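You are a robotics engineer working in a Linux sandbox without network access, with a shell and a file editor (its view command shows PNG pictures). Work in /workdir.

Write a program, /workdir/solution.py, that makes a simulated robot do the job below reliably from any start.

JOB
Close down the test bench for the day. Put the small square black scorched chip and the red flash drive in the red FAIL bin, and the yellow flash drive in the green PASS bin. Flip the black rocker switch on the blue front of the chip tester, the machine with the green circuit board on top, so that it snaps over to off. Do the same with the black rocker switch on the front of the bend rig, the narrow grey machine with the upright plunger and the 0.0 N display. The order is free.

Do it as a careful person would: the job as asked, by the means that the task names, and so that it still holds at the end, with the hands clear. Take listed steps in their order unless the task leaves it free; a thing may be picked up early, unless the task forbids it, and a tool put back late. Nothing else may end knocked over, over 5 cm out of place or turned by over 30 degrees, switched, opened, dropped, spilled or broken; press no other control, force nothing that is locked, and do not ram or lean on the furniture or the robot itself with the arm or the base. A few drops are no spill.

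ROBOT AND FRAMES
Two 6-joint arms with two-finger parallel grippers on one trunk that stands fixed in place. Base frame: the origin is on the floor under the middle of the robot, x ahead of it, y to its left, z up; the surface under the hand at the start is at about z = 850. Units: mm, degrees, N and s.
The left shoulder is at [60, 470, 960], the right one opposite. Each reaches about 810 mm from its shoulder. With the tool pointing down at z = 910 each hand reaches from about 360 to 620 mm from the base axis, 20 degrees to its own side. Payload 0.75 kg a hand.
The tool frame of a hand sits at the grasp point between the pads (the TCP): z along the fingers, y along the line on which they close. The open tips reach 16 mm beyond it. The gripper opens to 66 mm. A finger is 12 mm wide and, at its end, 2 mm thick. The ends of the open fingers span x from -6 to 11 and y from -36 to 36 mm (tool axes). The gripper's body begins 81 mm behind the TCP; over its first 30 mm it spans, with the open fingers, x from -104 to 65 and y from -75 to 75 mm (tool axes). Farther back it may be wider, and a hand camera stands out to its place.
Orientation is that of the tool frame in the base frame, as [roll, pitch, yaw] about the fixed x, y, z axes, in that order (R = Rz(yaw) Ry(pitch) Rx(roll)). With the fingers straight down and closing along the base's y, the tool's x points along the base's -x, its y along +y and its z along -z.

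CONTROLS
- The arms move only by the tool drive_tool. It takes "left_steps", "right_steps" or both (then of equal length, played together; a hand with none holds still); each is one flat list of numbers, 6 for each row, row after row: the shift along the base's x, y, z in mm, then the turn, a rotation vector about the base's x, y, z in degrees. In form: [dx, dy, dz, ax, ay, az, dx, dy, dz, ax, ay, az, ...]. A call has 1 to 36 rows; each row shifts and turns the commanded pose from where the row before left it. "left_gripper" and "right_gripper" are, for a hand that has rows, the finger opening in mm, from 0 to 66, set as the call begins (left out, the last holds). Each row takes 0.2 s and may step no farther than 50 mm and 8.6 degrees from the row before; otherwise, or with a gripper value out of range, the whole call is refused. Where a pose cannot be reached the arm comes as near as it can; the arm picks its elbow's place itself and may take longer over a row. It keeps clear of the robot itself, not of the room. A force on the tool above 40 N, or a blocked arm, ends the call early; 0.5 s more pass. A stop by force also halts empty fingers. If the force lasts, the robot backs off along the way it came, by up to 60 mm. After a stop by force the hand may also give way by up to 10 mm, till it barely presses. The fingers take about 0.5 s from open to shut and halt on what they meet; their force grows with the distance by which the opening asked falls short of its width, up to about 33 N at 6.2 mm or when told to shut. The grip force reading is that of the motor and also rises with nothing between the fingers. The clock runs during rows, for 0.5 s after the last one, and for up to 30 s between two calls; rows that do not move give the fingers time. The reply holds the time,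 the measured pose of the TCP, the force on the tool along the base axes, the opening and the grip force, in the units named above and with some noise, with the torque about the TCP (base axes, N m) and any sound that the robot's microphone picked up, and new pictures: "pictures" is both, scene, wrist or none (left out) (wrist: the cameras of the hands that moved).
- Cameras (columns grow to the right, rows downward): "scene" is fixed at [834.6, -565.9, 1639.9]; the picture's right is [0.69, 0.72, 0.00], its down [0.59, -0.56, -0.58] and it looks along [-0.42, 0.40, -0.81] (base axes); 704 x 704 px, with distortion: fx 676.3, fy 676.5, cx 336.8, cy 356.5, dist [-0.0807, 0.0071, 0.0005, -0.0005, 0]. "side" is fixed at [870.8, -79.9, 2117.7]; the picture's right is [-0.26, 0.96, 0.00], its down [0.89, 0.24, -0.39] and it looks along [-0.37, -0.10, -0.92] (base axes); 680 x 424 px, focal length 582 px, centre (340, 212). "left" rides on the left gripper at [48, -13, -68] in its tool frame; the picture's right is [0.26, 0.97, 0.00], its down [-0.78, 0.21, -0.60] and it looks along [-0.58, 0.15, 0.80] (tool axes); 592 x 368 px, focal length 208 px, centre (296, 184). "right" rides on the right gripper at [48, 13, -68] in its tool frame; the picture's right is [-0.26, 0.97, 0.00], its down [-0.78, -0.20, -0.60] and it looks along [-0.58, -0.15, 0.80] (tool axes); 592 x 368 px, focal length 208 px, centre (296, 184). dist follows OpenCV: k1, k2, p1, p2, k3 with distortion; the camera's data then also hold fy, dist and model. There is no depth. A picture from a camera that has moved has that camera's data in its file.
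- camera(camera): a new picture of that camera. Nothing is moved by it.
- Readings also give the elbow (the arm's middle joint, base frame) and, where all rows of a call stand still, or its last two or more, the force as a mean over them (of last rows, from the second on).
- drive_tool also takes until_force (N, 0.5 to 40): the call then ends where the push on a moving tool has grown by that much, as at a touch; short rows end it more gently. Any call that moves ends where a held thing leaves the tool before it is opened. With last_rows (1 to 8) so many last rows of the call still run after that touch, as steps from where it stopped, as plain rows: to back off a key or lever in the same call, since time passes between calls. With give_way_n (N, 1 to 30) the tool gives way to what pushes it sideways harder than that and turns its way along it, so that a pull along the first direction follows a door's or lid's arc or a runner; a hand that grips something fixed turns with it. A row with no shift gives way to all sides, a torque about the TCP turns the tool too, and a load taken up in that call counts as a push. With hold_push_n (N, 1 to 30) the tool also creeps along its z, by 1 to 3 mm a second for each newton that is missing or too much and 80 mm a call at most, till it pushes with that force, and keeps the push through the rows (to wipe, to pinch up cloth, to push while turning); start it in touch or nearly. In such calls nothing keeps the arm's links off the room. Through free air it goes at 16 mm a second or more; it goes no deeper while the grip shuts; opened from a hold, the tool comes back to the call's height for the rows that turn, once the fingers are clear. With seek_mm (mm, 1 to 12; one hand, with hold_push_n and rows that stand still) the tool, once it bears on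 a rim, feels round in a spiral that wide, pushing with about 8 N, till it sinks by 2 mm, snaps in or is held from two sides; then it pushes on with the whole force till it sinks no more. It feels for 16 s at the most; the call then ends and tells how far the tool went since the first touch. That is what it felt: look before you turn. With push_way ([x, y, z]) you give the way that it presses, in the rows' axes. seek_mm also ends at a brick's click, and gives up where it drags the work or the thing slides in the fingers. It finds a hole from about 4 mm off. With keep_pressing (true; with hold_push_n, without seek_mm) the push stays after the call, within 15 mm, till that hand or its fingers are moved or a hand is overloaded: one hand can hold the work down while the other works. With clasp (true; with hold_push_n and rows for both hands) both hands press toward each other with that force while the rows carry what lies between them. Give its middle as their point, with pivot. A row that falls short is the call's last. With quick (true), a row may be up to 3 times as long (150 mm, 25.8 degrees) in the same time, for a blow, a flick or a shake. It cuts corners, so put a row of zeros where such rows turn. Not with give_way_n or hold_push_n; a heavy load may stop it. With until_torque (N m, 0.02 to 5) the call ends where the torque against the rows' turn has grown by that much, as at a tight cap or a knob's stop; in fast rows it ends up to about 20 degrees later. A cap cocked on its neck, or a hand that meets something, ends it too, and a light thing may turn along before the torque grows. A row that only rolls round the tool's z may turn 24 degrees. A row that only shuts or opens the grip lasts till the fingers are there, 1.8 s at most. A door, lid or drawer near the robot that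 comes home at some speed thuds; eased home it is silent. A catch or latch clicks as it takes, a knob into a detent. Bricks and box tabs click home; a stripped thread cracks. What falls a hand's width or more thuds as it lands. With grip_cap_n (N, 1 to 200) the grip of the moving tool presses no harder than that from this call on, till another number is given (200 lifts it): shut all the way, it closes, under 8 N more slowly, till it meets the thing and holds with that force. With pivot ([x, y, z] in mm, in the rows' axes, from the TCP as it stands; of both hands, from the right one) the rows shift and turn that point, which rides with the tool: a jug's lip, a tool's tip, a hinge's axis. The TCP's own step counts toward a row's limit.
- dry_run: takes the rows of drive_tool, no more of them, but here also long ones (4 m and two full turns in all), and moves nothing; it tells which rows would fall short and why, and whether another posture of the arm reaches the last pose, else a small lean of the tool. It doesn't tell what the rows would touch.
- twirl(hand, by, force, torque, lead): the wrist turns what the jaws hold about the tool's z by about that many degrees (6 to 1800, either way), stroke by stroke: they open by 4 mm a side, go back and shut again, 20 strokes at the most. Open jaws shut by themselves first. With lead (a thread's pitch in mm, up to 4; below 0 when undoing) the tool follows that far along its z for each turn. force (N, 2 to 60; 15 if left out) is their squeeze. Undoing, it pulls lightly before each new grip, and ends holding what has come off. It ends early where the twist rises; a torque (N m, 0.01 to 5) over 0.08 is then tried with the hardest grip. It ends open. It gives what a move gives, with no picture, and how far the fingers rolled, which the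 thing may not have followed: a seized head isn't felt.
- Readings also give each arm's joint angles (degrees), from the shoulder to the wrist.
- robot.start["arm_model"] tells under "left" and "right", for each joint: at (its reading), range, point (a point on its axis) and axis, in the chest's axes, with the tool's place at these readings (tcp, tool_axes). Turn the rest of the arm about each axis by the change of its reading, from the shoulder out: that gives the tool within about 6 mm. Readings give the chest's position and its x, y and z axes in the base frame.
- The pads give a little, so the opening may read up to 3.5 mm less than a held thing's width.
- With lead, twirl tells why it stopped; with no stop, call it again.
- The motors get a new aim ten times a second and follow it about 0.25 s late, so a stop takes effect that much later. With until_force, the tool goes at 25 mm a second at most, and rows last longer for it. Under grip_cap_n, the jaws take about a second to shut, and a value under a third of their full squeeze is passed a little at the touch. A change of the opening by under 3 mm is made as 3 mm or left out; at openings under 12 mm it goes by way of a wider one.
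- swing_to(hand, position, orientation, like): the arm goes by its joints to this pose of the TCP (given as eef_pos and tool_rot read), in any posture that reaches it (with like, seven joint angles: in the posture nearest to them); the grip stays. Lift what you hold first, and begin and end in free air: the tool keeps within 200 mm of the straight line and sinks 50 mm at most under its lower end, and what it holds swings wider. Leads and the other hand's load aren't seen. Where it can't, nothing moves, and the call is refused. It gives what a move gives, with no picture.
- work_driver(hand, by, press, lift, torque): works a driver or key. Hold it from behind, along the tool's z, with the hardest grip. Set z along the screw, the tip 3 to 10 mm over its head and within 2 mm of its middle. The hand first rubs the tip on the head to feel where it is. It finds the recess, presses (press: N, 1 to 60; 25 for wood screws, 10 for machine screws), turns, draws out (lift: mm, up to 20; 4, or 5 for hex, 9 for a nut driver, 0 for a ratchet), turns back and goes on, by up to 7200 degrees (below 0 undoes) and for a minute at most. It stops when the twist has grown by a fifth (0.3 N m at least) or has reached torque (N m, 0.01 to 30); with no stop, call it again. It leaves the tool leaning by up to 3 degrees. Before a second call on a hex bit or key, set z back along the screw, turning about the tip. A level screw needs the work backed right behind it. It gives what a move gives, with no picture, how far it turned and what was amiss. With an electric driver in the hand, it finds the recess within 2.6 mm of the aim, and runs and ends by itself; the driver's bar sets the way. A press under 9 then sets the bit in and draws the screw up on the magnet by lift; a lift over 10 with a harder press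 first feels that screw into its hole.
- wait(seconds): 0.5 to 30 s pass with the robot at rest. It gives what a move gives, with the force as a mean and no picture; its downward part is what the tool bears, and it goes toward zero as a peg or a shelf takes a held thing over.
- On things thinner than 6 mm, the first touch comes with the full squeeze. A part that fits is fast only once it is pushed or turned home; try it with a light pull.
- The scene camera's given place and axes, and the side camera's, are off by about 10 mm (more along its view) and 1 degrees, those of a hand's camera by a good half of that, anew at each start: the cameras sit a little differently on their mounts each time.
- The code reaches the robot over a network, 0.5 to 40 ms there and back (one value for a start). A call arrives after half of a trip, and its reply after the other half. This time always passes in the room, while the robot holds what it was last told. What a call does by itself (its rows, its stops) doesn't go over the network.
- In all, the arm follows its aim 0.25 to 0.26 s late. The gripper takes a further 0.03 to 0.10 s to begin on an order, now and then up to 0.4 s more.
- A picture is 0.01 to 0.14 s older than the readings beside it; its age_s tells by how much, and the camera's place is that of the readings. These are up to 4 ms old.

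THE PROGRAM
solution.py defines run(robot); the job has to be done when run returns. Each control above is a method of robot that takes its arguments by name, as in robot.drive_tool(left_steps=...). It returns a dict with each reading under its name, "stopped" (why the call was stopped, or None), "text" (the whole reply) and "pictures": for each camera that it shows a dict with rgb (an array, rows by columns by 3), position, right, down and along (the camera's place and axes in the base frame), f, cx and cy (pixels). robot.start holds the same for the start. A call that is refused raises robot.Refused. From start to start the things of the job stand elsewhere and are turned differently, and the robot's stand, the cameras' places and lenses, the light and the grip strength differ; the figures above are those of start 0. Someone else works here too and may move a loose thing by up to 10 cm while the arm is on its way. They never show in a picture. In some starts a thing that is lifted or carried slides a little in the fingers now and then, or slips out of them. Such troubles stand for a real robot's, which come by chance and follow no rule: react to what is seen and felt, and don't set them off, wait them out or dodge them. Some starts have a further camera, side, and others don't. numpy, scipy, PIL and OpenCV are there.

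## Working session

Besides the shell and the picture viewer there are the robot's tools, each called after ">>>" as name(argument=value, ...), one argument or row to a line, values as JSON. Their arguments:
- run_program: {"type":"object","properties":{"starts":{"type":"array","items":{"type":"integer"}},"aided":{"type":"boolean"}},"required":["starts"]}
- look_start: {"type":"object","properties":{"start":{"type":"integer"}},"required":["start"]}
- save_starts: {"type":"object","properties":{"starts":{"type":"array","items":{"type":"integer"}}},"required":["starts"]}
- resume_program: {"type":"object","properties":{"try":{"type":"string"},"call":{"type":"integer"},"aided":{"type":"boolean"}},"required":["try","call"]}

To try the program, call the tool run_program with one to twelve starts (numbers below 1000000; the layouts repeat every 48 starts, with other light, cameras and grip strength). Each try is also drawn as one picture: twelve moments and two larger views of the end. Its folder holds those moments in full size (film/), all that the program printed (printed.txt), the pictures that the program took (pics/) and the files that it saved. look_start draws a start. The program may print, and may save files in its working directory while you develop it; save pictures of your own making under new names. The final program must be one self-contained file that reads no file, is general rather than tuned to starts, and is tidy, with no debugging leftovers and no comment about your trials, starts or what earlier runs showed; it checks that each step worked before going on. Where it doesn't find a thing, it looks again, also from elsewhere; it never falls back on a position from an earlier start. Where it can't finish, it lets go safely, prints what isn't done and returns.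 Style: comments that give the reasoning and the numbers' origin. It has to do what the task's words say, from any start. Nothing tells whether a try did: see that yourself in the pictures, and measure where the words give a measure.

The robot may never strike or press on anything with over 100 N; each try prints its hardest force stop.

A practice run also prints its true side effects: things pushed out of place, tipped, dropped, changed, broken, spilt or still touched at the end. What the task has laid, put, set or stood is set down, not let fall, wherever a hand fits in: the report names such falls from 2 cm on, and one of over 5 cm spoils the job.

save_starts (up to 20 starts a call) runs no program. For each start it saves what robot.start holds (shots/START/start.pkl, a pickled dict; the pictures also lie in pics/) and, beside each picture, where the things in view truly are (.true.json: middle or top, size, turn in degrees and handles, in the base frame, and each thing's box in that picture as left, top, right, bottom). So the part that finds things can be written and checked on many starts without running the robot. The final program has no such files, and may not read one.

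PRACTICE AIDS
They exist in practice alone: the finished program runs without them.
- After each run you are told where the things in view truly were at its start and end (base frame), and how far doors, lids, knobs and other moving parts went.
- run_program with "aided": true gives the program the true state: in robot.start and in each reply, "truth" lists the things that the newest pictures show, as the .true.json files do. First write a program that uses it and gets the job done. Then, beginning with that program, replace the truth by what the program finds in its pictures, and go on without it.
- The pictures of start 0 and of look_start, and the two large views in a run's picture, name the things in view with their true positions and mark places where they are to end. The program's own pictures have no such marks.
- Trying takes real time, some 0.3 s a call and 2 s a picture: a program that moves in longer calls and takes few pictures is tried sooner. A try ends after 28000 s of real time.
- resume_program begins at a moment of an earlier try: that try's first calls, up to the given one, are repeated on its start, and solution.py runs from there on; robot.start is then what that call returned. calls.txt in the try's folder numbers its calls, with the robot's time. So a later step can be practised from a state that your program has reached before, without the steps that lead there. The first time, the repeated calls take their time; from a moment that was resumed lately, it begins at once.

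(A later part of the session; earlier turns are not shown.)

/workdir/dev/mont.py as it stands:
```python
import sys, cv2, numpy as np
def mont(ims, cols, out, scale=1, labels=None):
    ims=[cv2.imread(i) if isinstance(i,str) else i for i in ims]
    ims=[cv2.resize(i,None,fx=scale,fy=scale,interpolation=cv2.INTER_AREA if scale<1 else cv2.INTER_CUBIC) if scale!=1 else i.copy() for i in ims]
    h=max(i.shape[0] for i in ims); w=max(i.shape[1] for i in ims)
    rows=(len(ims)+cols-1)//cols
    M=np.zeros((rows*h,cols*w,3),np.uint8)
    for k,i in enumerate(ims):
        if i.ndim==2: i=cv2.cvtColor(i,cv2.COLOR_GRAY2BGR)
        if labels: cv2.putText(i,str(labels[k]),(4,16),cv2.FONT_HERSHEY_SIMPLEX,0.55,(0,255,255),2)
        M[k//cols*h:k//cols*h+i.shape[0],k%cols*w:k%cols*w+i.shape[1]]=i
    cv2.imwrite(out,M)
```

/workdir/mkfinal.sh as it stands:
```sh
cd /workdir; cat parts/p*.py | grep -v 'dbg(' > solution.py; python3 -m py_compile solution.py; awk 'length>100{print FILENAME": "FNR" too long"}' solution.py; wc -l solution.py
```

View /workdir/v/a.png

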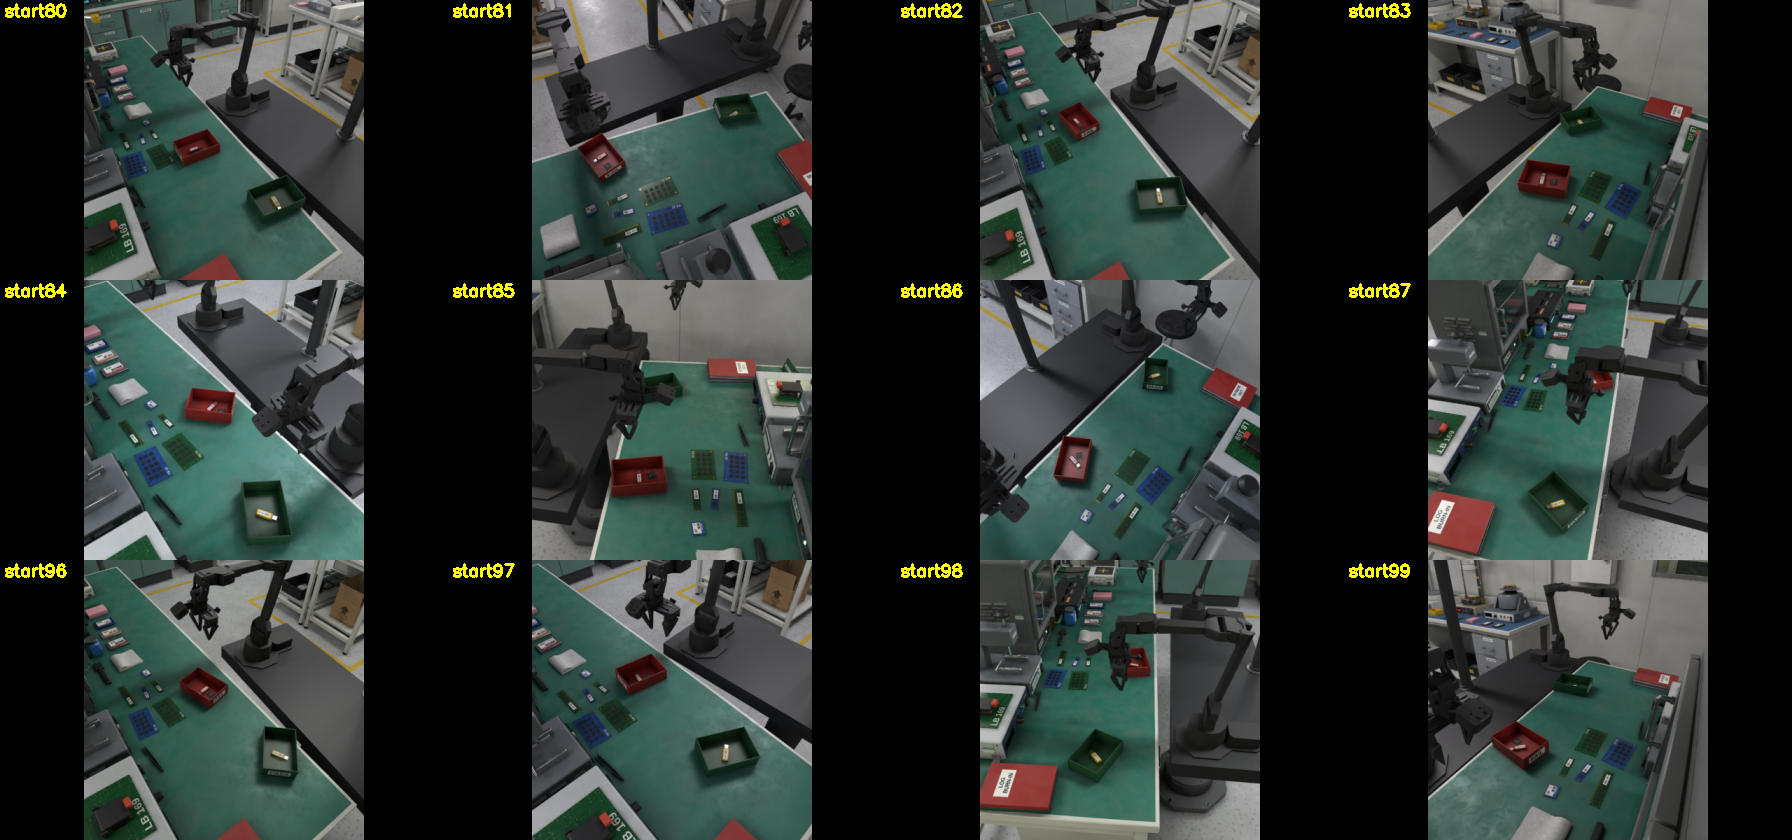

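```bash
cd /workdir; sh mkfinal.sh; cp -r parts dev/parts_038; grep -c dbg solution.py; head -12 solution.py; tail -12 solution.py
```

```text
1821 solution.py
0
"""Close down the test bench: sort a chip and two flash drives into bins, switch two machines off.

The arms' readings are some degrees off, so each arm first calibrates itself from a few pictures
of the bench and of its own fingers. After that, every thing is looked at again from close by,
right before the hand touches it, and again afterwards to check the result. What one arm can't
carry all the way is set on the bench for the other. A switch counts as off once its machine's
display has gone blank.
Units are mm, degrees and N. A pose is a pair (position, rotation matrix) in the base frame.
"""
import re
from contextlib import contextmanager
from dataclasses import dataclass, replace
                       for kind in self.fallen & self.done]
        print(f"Not done: {'; '.join(open_steps)}." if open_steps else "The bench is closed down.")


def run(robot):
    job = Job(robot)
    with attempt(robot.Refused):
        job.work()
    for step, arm in product((job.empty_hand, job.park), job.arms):
        with attempt(robot.Refused):
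            step(arm)
    job.report()
```

>>> run_program(
  starts=[40,41,42,43,44,45,46,47,100,101],
)

```text
start 40: the program ran to its end; ended at 263 s after 163 calls; force stops 0; side effects: none; picture: runs/038_start40/film.png
truly, at the start (base frame, mm): chip tester power switch middle [709.0, 455.0, 888.0], turned to 7.0 degrees (shut -7.0, open 7.0); bend rig power switch middle [728.0, 223.0, 883.0], turned to 7.0 degrees (shut -7.0, open 7.0); flash drive middle [332.0, 442.0, 855.0], turned 96.0 degrees; fail bin middle [346.0, 198.0, 875.0], turned -12.0 degrees; flash drive middle [484.0, 275.0, 855.0], turned 110.0 degrees; pass bin middle [358.0, 645.0, 875.0], turned 52.0 degrees; scorched chip middle [553.0, 390.0, 852.0], turned -159.0 degrees; flash module middle [552.0, 98.0, 851.0], turned -80.0 degrees; memory card middle [565.0, -1.0, 852.0], turned -75.0 degrees; test board middle [560.0, 244.0, 852.0], turned -82.0 degrees; cleanroom wiper middle [590.0, -115.0, 853.0], its own corners [[529.0, -69.0, 851.0], [528.0, -75.0, 851.0], [533.0, -76.0, 852.0], [539.0, -71.0, 854.0]], 30% lying open; flash module middle [606.0, 108.0, 851.0], turned -91.0 degrees; plastic tweezers middle [687.0, 405.0, 854.0], turned -77.0 degrees; test board middle [665.0, 248.0, 852.0], turned -89.0 degrees; chip tester start button middle [708.0, 498.0, 899.0], slid to -0.0 (shut 0.0, open 2.0); memory module middle [678.0, 88.0, 852.0], turned -83.0 degrees
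truly, at the end (base frame, mm): chip tester power switch middle [709.0, 455.0, 888.0], turned to -7.0 degrees (shut -7.0, open 7.0); bend rig power switch middle [728.0, 223.0, 883.0], turned to -6.9 degrees (shut -7.0, open 7.0); flash drive middle [340.0, 199.0, 858.0], turned 167.0 degrees; fail bin middle [346.0, 198.0, 875.0], turned -12.0 degrees; flash drive middle [353.0, 640.0, 858.0], turned -133.0 degrees; pass bin middle [358.0, 645.0, 875.0], turned 52.0 degrees; scorched chip middle [367.0, 227.0, 855.0], turned 157.0 degrees; solid-state drive middle [635.0, -482.0, 855.0], turned 5.0 degrees; solid-state drive middle [626.0, -377.0, 855.0], turned 4.0 degrees; antistatic foam pad middle [624.0, -603.0, 863.0]; test board middle [560.0, 244.0, 852.0], turned -82.0 degrees; solid-state drive middle [618.0, -273.0, 855.0], turned 7.0 degrees; drive copier mode dial middle [703.0, -458.0, 891.0], turned to -60.0 degrees (shut -60.0, open 60.0); chip tester start button middle [708.0, 498.0, 899.0], slid to -0.0 (shut 0.0, open 2.0); chip tester test dial middle [694.0, 564.0, 894.0], turned to -30.0 degrees (shut -30.0, open 30.0); drive copier start button middle [716.0, -522.0, 896.0], slid to -0.0 (shut 0.0, open 2.0)
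truly, parts that move: chip tester power switch turns from -7 (shut) to 7 (open) degrees: 7 at the start, -7 to 7 on the way, -7 at the end; bend rig power switch turns from -7 (shut) to 7 (open) degrees: 7 at the start, -6.9 to 7 on the way, -6.9 at the end; chip tester start button slides from 0 (shut) to 2 (open) mm: -0 at the start, -0 to -0 on the way, -0 at the end; chip tester test dial turns from -30 (shut) to 30 (open) degrees: -30 at the start, -30 to -30 on the way, -30 at the end; drive copier mode dial turns from -60 (shut) to 60 (open) degrees: -60 at the start, -60 to -60 on the way, -60 at the end; bend rig zero button slides from 0 (shut) to 2 (open) mm: -0 at the start, -0 to -0 on the way, -0 at the end; bend rig ram slides from 0 (shut) to 20 (open) mm: -0 at the start, -0 to -0 on the way, -0 at the end; chip tester socket lid turns from 0 (shut) to 105 (open) degrees: -0 at the start, -0 to -0 on the way, -0 at the end
Setback: the yellow flash drive seems to have moved.
The bench is closed down.

start 41: the program ran to its end; ended at 228 s after 146 calls; force stops 0; side effects: none; picture: runs/038_start41/film.png
truly, at the start (base frame, mm): chip tester power switch middle [728.0, -206.0, 888.0], turned to 7.0 degrees (shut -7.0, open 7.0); bend rig power switch middle [709.0, -438.0, 883.0], turned to 7.0 degrees (shut -7.0, open 7.0); flash drive middle [341.0, -231.0, 855.0], turned -135.0 degrees; fail bin middle [369.0, -387.0, 875.0], turned -158.0 degrees; flash drive middle [487.0, -231.0, 855.0], turned 58.0 degrees; pass bin middle [365.0, -111.0, 875.0], turned -106.0 degrees; scorched chip middle [603.0, -271.0, 852.0], turned 102.0 degrees; flash module middle [520.0, -533.0, 851.0], turned -90.0 degrees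; test board middle [552.0, -390.0, 852.0], turned -92.0 degrees; flash module middle [575.0, -532.0, 851.0], turned -101.0 degrees; memory card middle [517.0, -633.0, 852.0], turned -85.0 degrees; test bench drives drawer middle [365.0, -154.0, 667.0], slid to 0.0 (shut 0.0, open 380.0); test board middle [656.0, -404.0, 852.0], turned -99.0 degrees; memory module middle [643.0, -563.0, 852.0], turned -93.0 degrees; cleanroom wiper middle [518.0, -749.0, 853.0], its own corners [[465.0, -694.0, 851.0], [463.0, -699.0, 851.0], [468.0, -701.0, 852.0], [475.0, -698.0, 854.0]], 30% lying open; bend rig zero button middle [715.0, -397.0, 894.0], slid to -0.0 (shut 0.0, open 2.0)
truly, at the end (base frame, mm): chip tester power switch middle [728.0, -206.0, 888.0], turned to -6.9 degrees (shut -7.0, open 7.0); bend rig power switch middle [709.0, -438.0, 883.0], turned to -7.0 degrees (shut -7.0, open 7.0); flash drive middle [368.0, -409.0, 858.0], turned -120.0 degrees; fail bin middle [367.0, -389.0, 875.0], turned -157.0 degrees; flash drive middle [365.0, -106.0, 858.0], turned 95.0 degrees; pass bin middle [365.0, -111.0, 875.0], turned -106.0 degrees; scorched chip middle [368.0, -351.0, 855.0], turned 114.0 degrees; flash module middle [520.0, -533.0, 851.0], turned -90.0 degrees; test board middle [552.0, -390.0, 852.0], turned -92.0 degrees; flash module middle [575.0, -532.0, 851.0], turned -101.0 degrees; memory card middle [517.0, -633.0, 852.0], turned -85.0 degrees; memory module middle [643.0, -563.0, 852.0], turned -93.0 degrees; test board middle [656.0, -404.0, 852.0], turned -99.0 degrees; cleanroom wiper middle [518.0, -749.0, 853.0], its own corners [[465.0, -694.0, 851.0], [463.0, -699.0, 851.0], [468.0, -701.0, 852.0], [475.0, -698.0, 854.0]], 30%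 lying open; bend rig zero button middle [715.0, -397.0, 894.0], slid to -0.0 (shut 0.0, open 2.0)
truly, parts that move: chip tester power switch turns from -7 (shut) to 7 (open) degrees: 7 at the start, -6.9 to 7 on the way, -6.9 at the end; bend rig power switch turns from -7 (shut) to 7 (open) degrees: 7 at the start, -7 to 7 on the way, -7 at the end; test bench drives drawer slides from 0 (shut) to 380 (open) mm: 0 at the start, 0 to 0 on the way, 0 at the end; bend rig zero button slides from 0 (shut) to 2 (open) mm: -0 at the start, -0 to -0 on the way, -0 at the end; bend rig ram slides from 0 (shut) to 20 (open) mm: -0 at the start, -0 to -0 on the way, -0 at the end; chip tester start button slides from 0 (shut) to 2 (open) mm: -0 at the start, -0 to -0 on the way, -0 at the end; chip tester test dial turns from -30 (shut) to 30 (open) degrees: -30 at the start, -30 to -30 on the way, -30 at the end; desiccator door turns from 0 (shut) to 105 (open) degrees: 0 at the start, 0 to 0 on the way, 0 at the end
The bench is closed down.

start 42: the program ran to its end; ended at 237 s after 154 calls; force stops 0; side effects: none; picture: runs/038_start42/film.png
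truly, at the start (base frame, mm): chip tester power switch middle [723.0, -178.0, 888.0], turned to 7.0 degrees (shut -7.0, open 7.0); bend rig power switch middle [711.0, -410.0, 883.0], turned to 7.0 degrees (shut -7.0, open 7.0); flash drive middle [352.0, -162.0, 855.0], turned 159.0 degrees; fail bin middle [342.0, -389.0, 875.0], turned -28.0 degrees; flash drive middle [461.0, -177.0, 855.0], turned -133.0 degrees; pass bin middle [300.0, 40.0, 875.0], turned -10.0 degrees; scorched chip middle [532.0, -218.0, 852.0], turned 125.0 degrees; flash module middle [523.0, -510.0, 851.0], turned -88.0 degrees; test board middle [550.0, -367.0, 852.0], turned -90.0 degrees; flash module middle [578.0, -508.0, 851.0], turned -99.0 degrees; memory card middle [523.0, -610.0, 852.0], turned -83.0 degrees; memory module middle [647.0, -537.0, 852.0], turned -91.0 degrees; test board middle [655.0, -377.0, 852.0], turned -97.0 degrees; cleanroom wiper middle [529.0, -726.0, 853.0], its own corners [[475.0, -673.0, 851.0], [473.0, -678.0, 851.0], [478.0, -680.0, 852.0], [485.0, -677.0, 854.0]], 30% lying open; bend rig zero button middle [716.0, -369.0, 894.0], slid to -0.0 (shut 0.0, open 2.0)
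truly, at the end (base frame, mm): chip tester power switch middle [723.0, -178.0, 888.0], turned to -7.0 degrees (shut -7.0, open 7.0); bend rig power switch middle [711.0, -410.0, 883.0], turned to -7.0 degrees (shut -7.0, open 7.0); flash drive middle [325.0, -393.0, 858.0], turned 149.0 degrees; fail bin middle [330.0, -395.0, 875.0], turned -28.0 degrees; flash drive middle [293.0, 27.0, 858.0], turned -161.0 degrees; pass bin middle [300.0, 40.0, 875.0], turned -10.0 degrees; scorched chip middle [350.0, -363.0, 855.0], turned 65.0 degrees; flash module middle [523.0, -510.0, 851.0], turned -88.0 degrees; memory card middle [523.0, -610.0, 852.0], turned -83.0 degrees; flash module middle [578.0, -508.0, 851.0], turned -99.0 degrees; test board middle [550.0, -367.0, 852.0], turned -90.0 degrees; memory module middle [647.0, -537.0, 852.0], turned -91.0 degrees; cleanroom wiper middle [529.0, -726.0, 853.0], its own corners [[475.0, -673.0, 851.0], [473.0, -678.0, 851.0], [478.0, -680.0, 852.0], [485.0, -677.0, 854.0]], 30% lying open; test board middle [655.0, -377.0, 852.0], turned -97.0 degrees; bend rig zero button middle [716.0, -369.0, 894.0], slid to -0.0 (shut 0.0, open 2.0); desiccator door middle [733.0, -698.0, 1114.0], turned to 0.0 degrees (shut 0.0, open 105.0)
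truly, parts that move: chip tester power switch turns from -7 (shut) to 7 (open) degrees: 7 at the start, -7 to 7 on the way, -7 at the end; bend rig power switch turns from -7 (shut) to 7 (open) degrees: 7 at the start, -7 to 7 on the way, -7 at the end; bend rig zero button slides from 0 (shut) to 2 (open) mm: -0 at the start, -0 to -0 on the way, -0 at the end; desiccator door turns from 0 (shut) to 105 (open) degrees: 0 at the start, 0 to 0 on the way, 0 at the end; bend rig ram slides from 0 (shut) to 20 (open) mm: -0 at the start, -0 to -0 on the way, -0 at the end; chip tester start button slides from 0 (shut) to 2 (open) mm: -0 at the start, -0 to -0 on the way, -0 at the end; chip tester test dial turns from -30 (shut) to 30 (open) degrees: -30 at the start, -30 to -30 on the way, -30 at the end; chip tester socket lid turns from 0 (shut) to 105 (open) degrees: -0 at the start, -0 to -0 on the way, -0 at the end
The bench is closed down.

start 43: the program ran to its end; ended at 241 s after 160 calls; force stops 0; side effects: none; picture: runs/038_start43/film.png
truly, at the start (base frame, mm): chip tester power switch middle [723.0, -161.0, 888.0], turned to 7.0 degrees (shut -7.0, open 7.0); bend rig power switch middle [717.0, -394.0, 883.0], turned to 7.0 degrees (shut -7.0, open 7.0); flash drive middle [322.0, -130.0, 855.0], turned 104.0 degrees; fail bin middle [345.0, -296.0, 875.0], turned 65.0 degrees; flash drive middle [559.0, -152.0, 855.0], turned -177.0 degrees; pass bin middle [500.0, -15.0, 875.0], turned -118.0 degrees; scorched chip middle [548.0, -214.0, 852.0], turned -109.0 degrees; test board middle [551.0, -355.0, 852.0], turned -88.0 degrees; flash module middle [528.0, -500.0, 851.0], turned -86.0 degrees; flash module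 middle [583.0, -496.0, 851.0], turned -97.0 degrees; memory card middle [531.0, -600.0, 852.0], turned -81.0 degrees; test board middle [656.0, -363.0, 852.0], turned -95.0 degrees; bend rig zero button middle [720.0, -353.0, 894.0], slid to -0.0 (shut 0.0, open 2.0)
truly, at the end (base frame, mm): chip tester power switch middle [723.0, -161.0, 888.0], turned to -7.0 degrees (shut -7.0, open 7.0); bend rig power switch middle [717.0, -394.0, 883.0], turned to -7.0 degrees (shut -7.0, open 7.0); flash drive middle [363.0, -298.0, 858.0], turned 60.0 degrees; fail bin middle [346.0, -300.0, 875.0], turned 65.0 degrees; flash drive middle [474.0, -8.0, 858.0], turned -126.0 degrees; pass bin middle [500.0, -15.0, 875.0], turned -118.0 degrees; scorched chip middle [330.0, -272.0, 855.0], turned -122.0 degrees; flash module middle [528.0, -500.0, 851.0], turned -86.0 degrees; memory card middle [531.0, -600.0, 852.0], turned -81.0 degrees; flash module middle [583.0, -496.0, 851.0], turned -97.0 degrees; test board middle [551.0, -355.0, 852.0], turned -88.0 degrees; memory module middle [653.0, -523.0, 852.0], turned -89.0 degrees; cleanroom wiper middle [545.0, -716.0, 853.0], its own corners [[489.0, -664.0, 851.0], [487.0, -669.0, 851.0], [492.0, -671.0, 852.0], [499.0, -667.0, 854.0]], 30% lying open; test board middle [656.0, -363.0, 852.0], turned -95.0 degrees; bend rig zero button middle [720.0, -353.0, 894.0], slid to -0.0 (shut 0.0, open 2.0); log book middle [659.0, 213.0, 874.0], turned -89.0 degrees
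truly, parts that move: chip tester power switch turns from -7 (shut) to 7 (open) degrees: 7 at the start, -7 to 7 on the way, -7 at the end; bend rig power switch turns from -7 (shut) to 7 (open) degrees: 7 at the start, -7 to 7 on the way, -7 at the end; bend rig zero button slides from 0 (shut) to 2 (open) mm: -0 at the start, -0 to -0 on the way, -0 at the end; bend rig ram slides from 0 (shut) to 20 (open) mm: -0 at the start, -0 to -0 on the way, -0 at the end; chip tester start button slides from 0 (shut) to 2 (open) mm: -0 at the start, -0 to -0 on the way, -0 at the end; chip tester test dial turns from -30 (shut) to 30 (open) degrees: -30 at the start, -30 to -30 on the way, -30 at the end; chip tester socket lid turns from 0 (shut) to 105 (open) degrees: -0 at the start, -0 to -0 on the way, -0 at the end; test bench drives drawer slides from 0 (shut) to 380 (open) mm: 0 at the start, 0 to 0 on the way, 0 at the end
The bench is closed down.

start 44: the program ran to its end; ended at 252 s after 162 calls; force stops 0; side effects: none; picture: runs/038_start44/film.png
truly, at the start (base frame, mm): chip tester power switch middle [740.0, 405.0, 888.0], turned to 7.0 degrees (shut -7.0, open 7.0); bend rig power switch middle [761.0, 173.0, 883.0], turned to 7.0 degrees (shut -7.0, open 7.0); flash drive middle [468.0, 236.0, 855.0], turned -167.0 degrees; fail bin middle [496.0, 77.0, 875.0], turned -156.0 degrees; flash drive middle [612.0, 396.0, 855.0], turned 77.0 degrees; pass bin middle [438.0, 381.0, 875.0], turned -75.0 degrees; scorched chip middle [564.0, 310.0, 852.0], turned 63.0 degrees; flash module middle [598.0, 48.0, 851.0], turned -80.0 degrees; memory card middle [612.0, -51.0, 852.0], turned -75.0 degrees; flash module middle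 [652.0, 58.0, 851.0], turned -91.0 degrees; cleanroom wiper middle [626.0, -166.0, 853.0], its own corners [[565.0, -121.0, 851.0], [563.0, -126.0, 851.0], [568.0, -128.0, 852.0], [575.0, -123.0, 854.0]], 30% lying open; test board middle [605.0, 194.0, 852.0], turned -82.0 degrees; test bench drives drawer middle [373.0, 394.0, 667.0], slid to 0.0 (shut 0.0, open 380.0); memory module middle [724.0, 39.0, 852.0], turned -83.0 degrees; plastic tweezers middle [730.0, 356.0, 854.0], turned -77.0 degrees; chip tester start button middle [738.0, 449.0, 899.0], slid to -0.0 (shut 0.0, open 2.0)
truly, at the end (base frame, mm): chip tester power switch middle [740.0, 405.0, 888.0], turned to -7.0 degrees (shut -7.0, open 7.0); bend rig power switch middle [761.0, 173.0, 883.0], turned to -7.0 degrees (shut -7.0, open 7.0); flash drive middle [483.0, 86.0, 858.0], turned 167.0 degrees; fail bin middle [496.0, 77.0, 875.0], turned -156.0 degrees; flash drive middle [442.0, 374.0, 858.0], turned -73.0 degrees; pass bin middle [438.0, 381.0, 875.0], turned -75.0 degrees; scorched chip middle [522.0, 57.0, 855.0], turned 127.0 degrees; solid-state drive middle [677.0, -427.0, 855.0], turned 4.0 degrees; solid-state drive middle [687.0, -531.0, 855.0], turned 5.0 degrees; solid-state drive middle [667.0, -322.0, 855.0], turned 7.0 degrees; test bench drives drawer middle [373.0, 394.0, 667.0], slid to 0.0 (shut 0.0, open 380.0); chip tester test dial middle [724.0, 514.0, 894.0], turned to -30.0 degrees (shut -30.0, open 30.0); antistatic foam pad middle [665.0, -654.0, 863.0]; chip tester start button middle [738.0, 449.0, 899.0], slid to -0.0 (shut 0.0, open 2.0); drive copier mode dial middle [743.0, -508.0, 891.0], turned to -60.0 degrees (shut -60.0, open 60.0); test board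 middle [605.0, 194.0, 852.0], turned -82.0 degrees
truly, parts that move: chip tester power switch turns from -7 (shut) to 7 (open) degrees: 7 at the start, -7 to 7 on the way, -7 at the end; bend rig power switch turns from -7 (shut) to 7 (open) degrees: 7 at the start, -7 to 7 on the way, -7 at the end; test bench drives drawer slides from 0 (shut) to 380 (open) mm: 0 at the start, 0 to 0 on the way, 0 at the end; chip tester start button slides from 0 (shut) to 2 (open) mm: -0 at the start, -0 to -0 on the way, -0 at the end; chip tester test dial turns from -30 (shut) to 30 (open) degrees: -30 at the start, -30 to -30 on the way, -30 at the end; drive copier mode dial turns from -60 (shut) to 60 (open) degrees: -60 at the start, -60 to -60 on the way, -60 at the end; bend rig zero button slides from 0 (shut) to 2 (open) mm: -0 at the start, -0 to -0 on the way, -0 at the end; bend rig ram slides from 0 (shut) to 20 (open) mm: -0 at the start, -0 to -0 on the way, -0 at the end
The bench is closed down.

start 45: the program ran to its end; ended at 312 s after 194 calls; force stops 0; side effects: none; picture: runs/038_start45/film.png
truly, at the start (base frame, mm): chip tester power switch middle [751.0, -75.0, 888.0], turned to 7.0 degrees (shut -7.0, open 7.0); bend rig power switch middle [731.0, -307.0, 883.0], turned to 7.0 degrees (shut -7.0, open 7.0); flash drive middle [304.0, -142.0, 855.0], turned 162.0 degrees; fail bin middle [311.0, -388.0, 875.0], turned -28.0 degrees; flash drive middle [428.0, -189.0, 855.0], turned 6.0 degrees; pass bin middle [510.0, 109.0, 875.0], turned -137.0 degrees; scorched chip middle [527.0, -135.0, 852.0], turned -149.0 degrees; flash module middle [503.0, -398.0, 851.0], turned -90.0 degrees; memory card middle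 [500.0, -498.0, 852.0], turned -85.0 degrees; flash module middle [559.0, -397.0, 851.0], turned -101.0 degrees; test board middle [536.0, -255.0, 852.0], turned -92.0 degrees; memory module middle [626.0, -428.0, 852.0], turned -93.0 degrees; test bench drives drawer middle [388.0, -21.0, 667.0], slid to 0.0 (shut 0.0, open 380.0); test board middle [640.0, -269.0, 852.0], turned -99.0 degrees; cleanroom wiper middle [538.0, -617.0, 853.0], its own corners [[486.0, -561.0, 851.0], [483.0, -567.0, 851.0], [488.0, -569.0, 852.0], [495.0, -566.0, 854.0]], 30% lying open; plastic tweezers middle [688.0, -117.0, 854.0], turned -87.0 degrees
truly, at the end (base frame, mm): chip tester power switch middle [751.0, -75.0, 888.0], turned to -7.0 degrees (shut -7.0, open 7.0); bend rig power switch middle [731.0, -307.0, 883.0], turned to -7.0 degrees (shut -7.0, open 7.0); flash drive middle [308.0, -389.0, 858.0], turned 153.0 degrees; fail bin middle [309.0, -391.0, 875.0], turned -28.0 degrees; flash drive middle [497.0, 117.0, 858.0], turned -158.0 degrees; pass bin middle [510.0, 109.0, 875.0], turned -137.0 degrees; scorched chip middle [325.0, -359.0, 855.0], turned 161.0 degrees; memory card middle [500.0, -498.0, 852.0], turned -85.0 degrees; flash module middle [503.0, -398.0, 851.0], turned -90.0 degrees; flash module middle [559.0, -397.0, 851.0], turned -101.0 degrees; cleanroom wiper middle [538.0, -617.0, 853.0], its own corners [[486.0, -561.0, 851.0], [483.0, -567.0, 851.0], [488.0, -569.0, 852.0], [495.0, -566.0, 854.0]], 30% lying open; memory module middle [626.0, -428.0, 852.0], turned -93.0 degrees; test board middle [536.0, -255.0, 852.0], turned -92.0 degrees; antistatic brush middle [650.0, -615.0, 857.0], turned -92.0 degrees; solid-state drive middle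 [506.0, -774.0, 855.0], turned -3.0 degrees; test board middle [640.0, -269.0, 852.0], turned -99.0 degrees
truly, parts that move: chip tester power switch turns from -7 (shut) to 7 (open) degrees: 7 at the start, -7 to 7 on the way, -7 at the end; bend rig power switch turns from -7 (shut) to 7 (open) degrees: 7 at the start, -7 to 7 on the way, -7 at the end; test bench drives drawer slides from 0 (shut) to 380 (open) mm: 0 at the start, 0 to 0 on the way, 0 at the end; bend rig zero button slides from 0 (shut) to 2 (open) mm: -0 at the start, -0 to -0 on the way, -0 at the end; bend rig ram slides from 0 (shut) to 20 (open) mm: -0 at the start, -0 to -0 on the way, -0 at the end; chip tester start button slides from 0 (shut) to 2 (open) mm: -0 at the start, -0 to -0 on the way, -0 at the end; desiccator door turns from 0 (shut) to 105 (open) degrees: 0 at the start, 0 to 0 on the way, 0 at the end; chip tester test dial turns from -30 (shut) to 30 (open) degrees: -30 at the start, -30 to -30 on the way, -30 at the end
The bench is closed down.

start 46: the program ran to its end; ended at 245 s after 155 calls; force stops 0; side effects: none; picture: runs/038_start46/film.png
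truly, at the start (base frame, mm): chip tester power switch middle [723.0, -142.0, 888.0], turned to 7.0 degrees (shut -7.0, open 7.0); bend rig power switch middle [717.0, -375.0, 883.0], turned to 7.0 degrees (shut -7.0, open 7.0); flash drive middle [371.0, -231.0, 855.0], turned 103.0 degrees; fail bin middle [313.0, -399.0, 875.0], turned -142.0 degrees; flash drive middle [408.0, -111.0, 855.0], turned -165.0 degrees; pass bin middle [345.0, 71.0, 875.0], turned 144.0 degrees; scorched chip middle [531.0, -215.0, 852.0], turned -164.0 degrees; flash module middle [531.0, -480.0, 851.0], turned -86.0 degrees; test board middle [554.0, -335.0, 852.0], turned -88.0 degrees; flash module middle [586.0, -476.0, 851.0], turned -97.0 degrees; memory card middle [533.0, -580.0, 852.0], turned -81.0 degrees; test board middle [659.0, -343.0, 852.0], turned -95.0 degrees; test bench drives drawer middle [358.0, -110.0, 667.0], slid to 0.0 (shut 0.0, open 380.0); memory module middle [655.0, -503.0, 852.0], turned -89.0 degrees; bend rig zero button middle [720.0, -334.0, 894.0], slid to -0.0 (shut 0.0, open 2.0); cleanroom wiper middle [543.0, -696.0, 853.0], its own corners [[488.0, -643.0, 851.0], [486.0, -649.0, 851.0], [491.0, -651.0, 852.0], [498.0, -647.0, 854.0]], 30% lying open
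truly, at the end (base frame, mm): chip tester power switch middle [723.0, -142.0, 888.0], turned to -7.0 degrees (shut -7.0, open 7.0); bend rig power switch middle [717.0, -375.0, 883.0], turned to -7.0 degrees (shut -7.0, open 7.0); flash drive middle [320.0, -401.0, 858.0], turned 16.0 degrees; fail bin middle [311.0, -402.0, 875.0], turned -141.0 degrees; flash drive middle [348.0, 63.0, 858.0], turned -48.0 degrees; pass bin middle [345.0, 71.0, 875.0], turned 144.0 degrees; scorched chip middle [290.0, -374.0, 855.0], turned -140.0 degrees; flash module middle [531.0, -480.0, 851.0], turned -86.0 degrees; memory card middle [533.0, -580.0, 852.0], turned -81.0 degrees; flash module middle [586.0, -476.0, 851.0], turned -97.0 degrees; test board middle [554.0, -335.0, 852.0], turned -88.0 degrees; cleanroom wiper middle [543.0, -696.0, 853.0], its own corners [[488.0, -643.0, 851.0], [486.0, -649.0, 851.0], [491.0, -651.0, 852.0], [498.0, -647.0, 854.0]], 30% lying open; memory module middle [655.0, -503.0, 852.0], turned -89.0 degrees; test board middle [659.0, -343.0, 852.0], turned -95.0 degrees; bend rig zero button middle [720.0, -334.0, 894.0], slid to -0.0 (shut 0.0, open 2.0); log book middle [661.0, 233.0, 874.0], turned -90.0 degrees
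truly, parts that move: chip tester power switch turns from -7 (shut) to 7 (open) degrees: 7 at the start, -7 to 7 on the way, -7 at the end; bend rig power switch turns from -7 (shut) to 7 (open) degrees: 7 at the start, -7 to 7 on the way, -7 at the end; test bench drives drawer slides from 0 (shut) to 380 (open) mm: 0 at the start, 0 to 0 on the way, 0 at the end; bend rig zero button slides from 0 (shut) to 2 (open) mm: -0 at the start, -0 to -0 on the way, -0 at the end; bend rig ram slides from 0 (shut) to 20 (open) mm: -0 at the start, -0 to -0 on the way, -0 at the end; chip tester start button slides from 0 (shut) to 2 (open) mm: -0 at the start, -0 to -0 on the way, -0 at the end; chip tester test dial turns from -30 (shut) to 30 (open) degrees: -30 at the start, -30 to -30 on the way, -30 at the end; desiccator door turns from 0 (shut) to 105 (open) degrees: 0 at the start, 0 to 0 on the way, 0 at the end
The bench is closed down.

start 47: the program ran to its end; ended at 225 s after 155 calls; force stops 0; side effects: none; picture: runs/038_start47/film.png
truly, at the start (base frame, mm): chip tester power switch middle [727.0, 417.0, 888.0], turned to 7.0 degrees (shut -7.0, open 7.0); bend rig power switch middle [732.0, 184.0, 883.0], turned to 7.0 degrees (shut -7.0, open 7.0); flash drive middle [369.0, 368.0, 855.0], turned -47.0 degrees; fail bin middle [481.0, 153.0, 875.0], turned 3.0 degrees; flash drive middle [463.0, 352.0, 855.0], turned -24.0 degrees; pass bin middle [518.0, 472.0, 875.0], turned 94.0 degrees; scorched chip middle [549.0, 338.0, 852.0], turned -160.0 degrees; solid-state drive middle [610.0, -513.0, 855.0], turned 1.0 degrees; solid-state drive middle [608.0, -408.0, 855.0], turned 0.0 degrees; antistatic foam pad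 middle [578.0, -634.0, 863.0]; drive copier mode dial middle [666.0, -494.0, 891.0], turned to -60.0 degrees (shut -60.0, open 60.0); solid-state drive middle [605.0, -303.0, 855.0], turned 3.0 degrees; drive copier start button middle [676.0, -558.0, 896.0], slid to -0.0 (shut 0.0, open 2.0); drive copier stop button middle [677.0, -599.0, 896.0], slid to -0.0 (shut 0.0, open 2.0); drive copier power switch middle [676.0, -672.0, 885.0], turned to 7.0 degrees (shut -7.0, open 7.0); pen middle [606.0, -738.0, 855.0], turned -3.0 degrees
truly, at the end (base frame, mm): chip tester power switch middle [727.0, 417.0, 888.0], turned to -7.0 degrees (shut -7.0, open 7.0); bend rig power switch middle [732.0, 184.0, 883.0], turned to -6.9 degrees (shut -7.0, open 7.0); flash drive middle [488.0, 147.0, 858.0], turned -23.0 degrees; fail bin middle [481.0, 150.0, 875.0], turned 3.0 degrees; flash drive middle [524.0, 474.0, 858.0], turned 3.0 degrees; pass bin middle [518.0, 472.0, 875.0], turned 94.0 degrees; scorched chip middle [478.0, 187.0, 855.0], turned 176.0 degrees; solid-state drive middle [610.0, -513.0, 855.0], turned 1.0 degrees; solid-state drive middle [608.0, -408.0, 855.0], turned 0.0 degrees; antistatic foam pad middle [578.0, -634.0, 863.0]; drive copier mode dial middle [666.0, -494.0, 891.0], turned to -60.0 degrees (shut -60.0, open 60.0); solid-state drive middle [605.0, -303.0, 855.0], turned 3.0 degrees; drive copier start button middle [676.0, -558.0, 896.0], slid to -0.0 (shut 0.0, open 2.0); drive copier stop button middle [677.0, -599.0, 896.0], slid to -0.0 (shut 0.0, open 2.0); test bench drives drawer middle [361.0, 432.0, 667.0], slid to 0.0 (shut 0.0, open 380.0); chip tester test dial middle [719.0, 527.0, 894.0], turned to -30.0 degrees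 (shut -30.0, open 30.0)
truly, parts that move: chip tester power switch turns from -7 (shut) to 7 (open) degrees: 7 at the start, -7 to 7 on the way, -7 at the end; bend rig power switch turns from -7 (shut) to 7 (open) degrees: 7 at the start, -6.9 to 7 on the way, -6.9 at the end; drive copier mode dial turns from -60 (shut) to 60 (open) degrees: -60 at the start, -60 to -60 on the way, -60 at the end; drive copier start button slides from 0 (shut) to 2 (open) mm: -0 at the start, -0 to -0 on the way, -0 at the end; drive copier stop button slides from 0 (shut) to 2 (open) mm: -0 at the start, -0 to -0 on the way, -0 at the end; drive copier power switch turns from -7 (shut) to 7 (open) degrees: 7 at the start, 7 to 7 on the way, 7 at the end; test bench drives drawer slides from 0 (shut) to 380 (open) mm: 0 at the start, 0 to 0 on the way, 0 at the end; bend rig zero button slides from 0 (shut) to 2 (open) mm: -0 at the start, -0 to -0 on the way, -0 at the end
The bench is closed down.

start 100: the program ran to its end; ended at 306 s after 182 calls; force stops 0; side effects: none; picture: runs/038_start100/film.png
truly, at the start (base frame, mm): chip tester power switch middle [719.0, 130.0, 888.0], turned to 7.0 degrees (shut -7.0, open 7.0); bend rig power switch middle [710.0, -103.0, 883.0], turned to 7.0 degrees (shut -7.0, open 7.0); flash drive middle [353.0, 138.0, 855.0], turned -58.0 degrees; fail bin middle [310.0, -82.0, 875.0], turned 131.0 degrees; flash drive middle [445.0, 62.0, 855.0], turned 115.0 degrees; pass bin middle [411.0, 338.0, 875.0], turned 77.0 degrees; scorched chip middle [537.0, 70.0, 852.0], turned -104.0 degrees; test board middle [524.0, -71.0, 852.0], turned -89.0 degrees; flash module middle [498.0, -215.0, 851.0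], turned -87.0 degrees; flash module middle [553.0, -212.0, 851.0], turned -98.0 degrees; memory card middle [499.0, -315.0, 852.0], turned -82.0 degrees; test board middle [629.0, -80.0, 852.0], turned -96.0 degrees; memory module middle [622.0, -240.0, 852.0], turned -90.0 degrees; test bench drives drawer middle [354.0, 167.0, 667.0], slid to 0.0 (shut 0.0, open 380.0); bend rig zero button middle [714.0, -61.0, 894.0], slid to -0.0 (shut 0.0, open 2.0); plastic tweezers middle [670.0, 74.0, 854.0], turned -84.0 degrees
truly, at the end (base frame, mm): chip tester power switch middle [719.0, 130.0, 888.0], turned to -7.0 degrees (shut -7.0, open 7.0); bend rig power switch middle [710.0, -103.0, 883.0], turned to -7.0 degrees (shut -7.0, open 7.0); flash drive middle [314.0, -86.0, 858.0], turned -43.0 degrees; fail bin middle [310.0, -82.0, 875.0], turned 131.0 degrees; flash drive middle [411.0, 346.0, 858.0], turned 100.0 degrees; pass bin middle [411.0, 338.0, 875.0], turned 77.0 degrees; scorched chip middle [335.0, -57.0, 855.0], turned -128.0 degrees; cleanroom wiper middle [531.0, -421.0, 853.0], its own corners [[477.0, -368.0, 851.0], [475.0, -373.0, 851.0], [479.0, -375.0, 852.0], [486.0, -372.0, 854.0]], 30% lying open; solid-state drive middle [519.0, -591.0, 855.0], turned 0.0 degrees; memory card middle [499.0, -315.0, 852.0], turned -82.0 degrees; solvent dispenser middle [629.0, -580.0, 894.0], turned -92.0 degrees; solid-state drive middle [514.0, -696.0, 855.0], turned -3.0 degrees; log book middle [662.0, 506.0, 874.0], turned -90.0 degrees; antistatic brush middle [655.0, -425.0, 857.0], turned -89.0 degrees; log book middle [661.0, 506.0, 858.0], turned -90.0 degrees; flash module middle [498.0, -215.0, 851.0], turned -87.0 degrees
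truly, parts that move: chip tester power switch turns from -7 (shut) to 7 (open) degrees: 7 at the start, -7 to 7 on the way, -7 at the end; bend rig power switch turns from -7 (shut) to 7 (open) degrees: 7 at the start, -7 to 7 on the way, -7 at the end; test bench drives drawer slides from 0 (shut) to 380 (open) mm: 0 at the start, 0 to 0 on the way, 0 at the end; bend rig zero button slides from 0 (shut) to 2 (open) mm: -0 at the start, -0 to -0 on the way, -0 at the end; chip tester test dial turns from -30 (shut) to 30 (open) degrees: -30 at the start, -30 to -30 on the way, -30 at the end; desiccator nitrogen valve turns from 0 (shut) to 90 (open) degrees: -0 at the start, -0 to -0 on the way, -0 at the end; chip tester start button slides from 0 (shut) to 2 (open) mm: -0 at the start, -0 to -0 on the way, -0 at the end; desiccator door turns from 0 (shut) to 105 (open) degrees: 0 at the start, 0 to 0 on the way, 0 at the end
The bench is closed down.

start 101: the program ran to its end; ended at 287 s after 187 calls; force stops 0; side effects: none; picture: runs/038_start101/film.png
truly, at the start (base frame, mm): chip tester power switch middle [712.0, 127.0, 888.0], turned to 7.0 degrees (shut -7.0, open 7.0); bend rig power switch middle [719.0, -106.0, 883.0], turned to 7.0 degrees (shut -7.0, open 7.0); flash drive middle [449.0, 129.0, 855.0], turned -6.0 degrees; fail bin middle [378.0, -4.0, 875.0], turned -86.0 degrees; flash drive middle [585.0, 112.0, 855.0], turned 102.0 degrees; pass bin middle [494.0, 294.0, 875.0], turned 4.0 degrees; scorched chip middle [552.0, 48.0, 852.0], turned -127.0 degrees; test board middle [556.0, -75.0, 852.0], turned -85.0 degrees; chip tester test dial middle [703.0, 237.0, 894.0], turned to -30.0 degrees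 (shut -30.0, open 30.0); chip tester start button middle [713.0, 171.0, 899.0], slid to -0.0 (shut 0.0, open 2.0); flash module middle [540.0, -220.0, 851.0], turned -83.0 degrees; plastic tweezers middle [692.0, 79.0, 854.0], turned -80.0 degrees; flash module middle [595.0, -214.0, 851.0], turned -94.0 degrees; test board middle [661.0, -77.0, 852.0], turned -92.0 degrees; log book middle [630.0, 498.0, 874.0], turned -87.0 degrees; memory card middle [548.0, -320.0, 852.0], turned -78.0 degrees
truly, at the end (base frame, mm): chip tester power switch middle [712.0, 127.0, 888.0], turned to -7.0 degrees (shut -7.0, open 7.0); bend rig power switch middle [719.0, -106.0, 883.0], turned to -7.0 degrees (shut -7.0, open 7.0); flash drive middle [381.0, -8.0, 858.0], turned -53.0 degrees; fail bin middle [371.0, 0.0, 875.0], turned -85.0 degrees; flash drive middle [491.0, 299.0, 858.0], turned 143.0 degrees; pass bin middle [495.0, 294.0, 875.0], turned 4.0 degrees; scorched chip middle [405.0, 8.0, 855.0], turned -168.0 degrees; cleanroom wiper middle [562.0, -435.0, 853.0], its own corners [[504.0, -386.0, 851.0], [502.0, -392.0, 851.0], [507.0, -393.0, 852.0], [514.0, -389.0, 854.0]], 30% lying open; memory card middle [548.0, -320.0, 852.0], turned -78.0 degrees; log book middle [630.0, 498.0, 874.0], turned -87.0 degrees; solid-state drive middle [585.0, -594.0, 855.0], turned 4.0 degrees; log book middle [629.0, 498.0, 858.0], turned -86.0 degrees; flash module middle [540.0, -220.0, 851.0], turned -83.0 degrees; solid-state drive middle [588.0, -699.0, 855.0], turned 1.0 degrees; solvent dispenser middle [695.0, -576.0, 894.0], turned -88.0 degrees; desiccator door middle [763.0, -391.0, 1114.0], turned to 0.0 degrees (shut 0.0, open 105.0)
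truly, parts that move: chip tester power switch turns from -7 (shut) to 7 (open) degrees: 7 at the start, -7 to 7 on the way, -7 at the end; bend rig power switch turns from -7 (shut) to 7 (open) degrees: 7 at the start, -7 to 7 on the way, -7 at the end; chip tester test dial turns from -30 (shut) to 30 (open) degrees: -30 at the start, -30 to -30 on the way, -30 at the end; chip tester start button slides from 0 (shut) to 2 (open) mm: -0 at the start, -0 to -0 on the way, -0 at the end; chip tester socket lid turns from 0 (shut) to 105 (open) degrees: -0 at the start, -0 to -0 on the way, -0 at the end; bend rig zero button slides from 0 (shut) to 2 (open) mm: -0 at the start, -0 to -0 on the way, -0 at the end; desiccator door turns from 0 (shut) to 105 (open) degrees: 0 at the start, 0 to 0 on the way, 0 at the end; bend rig ram slides from 0 (shut) to 20 (open) mm: -0 at the start, -0 to -0 on the way, -0 at the end
The bench is closed down.
```

```bash
cd /workdir/dev; ls ../runs/038_start40/pics | grep png | tr '\n' ' '; echo; grep -il -E 'thud|left the tool' ../runs/038_*/calls.txt; tail -3 ../runs/038_start40/calls.txt | cut -c1-200; cmp ../solution.py ../runs/038_start40/solution.py && echo same
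cat > s.py <<'EOF'
import glob
from mont import mont
ims=[];lab=[]
for d in sorted(glob.glob('/workdir/runs/038_*')):
    for p in sorted(glob.glob(d+'/pics/*.png'))[-2:]: ims.append(p); lab.append(d.split('_')[-1]+' '+p.split('/')[-1][:-4])
mont(ims,4,'/workdir/v/a.png',0.75,lab)
EOF
python3 s.py
```

```text
000_left.png 000_right.png 000_scene.png 000_side.png 003_scene.png 004_side.png 007_left.png 009_left.png 012_left.png 014_left.png 017_left.png 019_left.png 022_left.png 024_left.png 027_left.png 029_left.png 032_left.png 034_left.png 036_left.png 041_left.png 048_left.png 063_left.png 064_left.png 072_left.png 075_left.png 077_left.png 082_left.png 084_left.png 087_left.png 091_left.png 096_left.png 097_left.png 105_left.png 107_left.png 110_left.png 113_left.png 115_left.png 120_left.png 123_left.png 126_left.png 128_left.png 130_left.png 137_left.png 142_left.png 143_left.png 150_left.png 152_left.png 156_left.png 158_left.png 169_left.png 171_left.png 175_left.png 177_left.png 188_left.png 190_left.png 192_left.png 
161 259.9 s drive_tool
162 260.7 s drive_tool
163 263.2 s drive_tool
same
```

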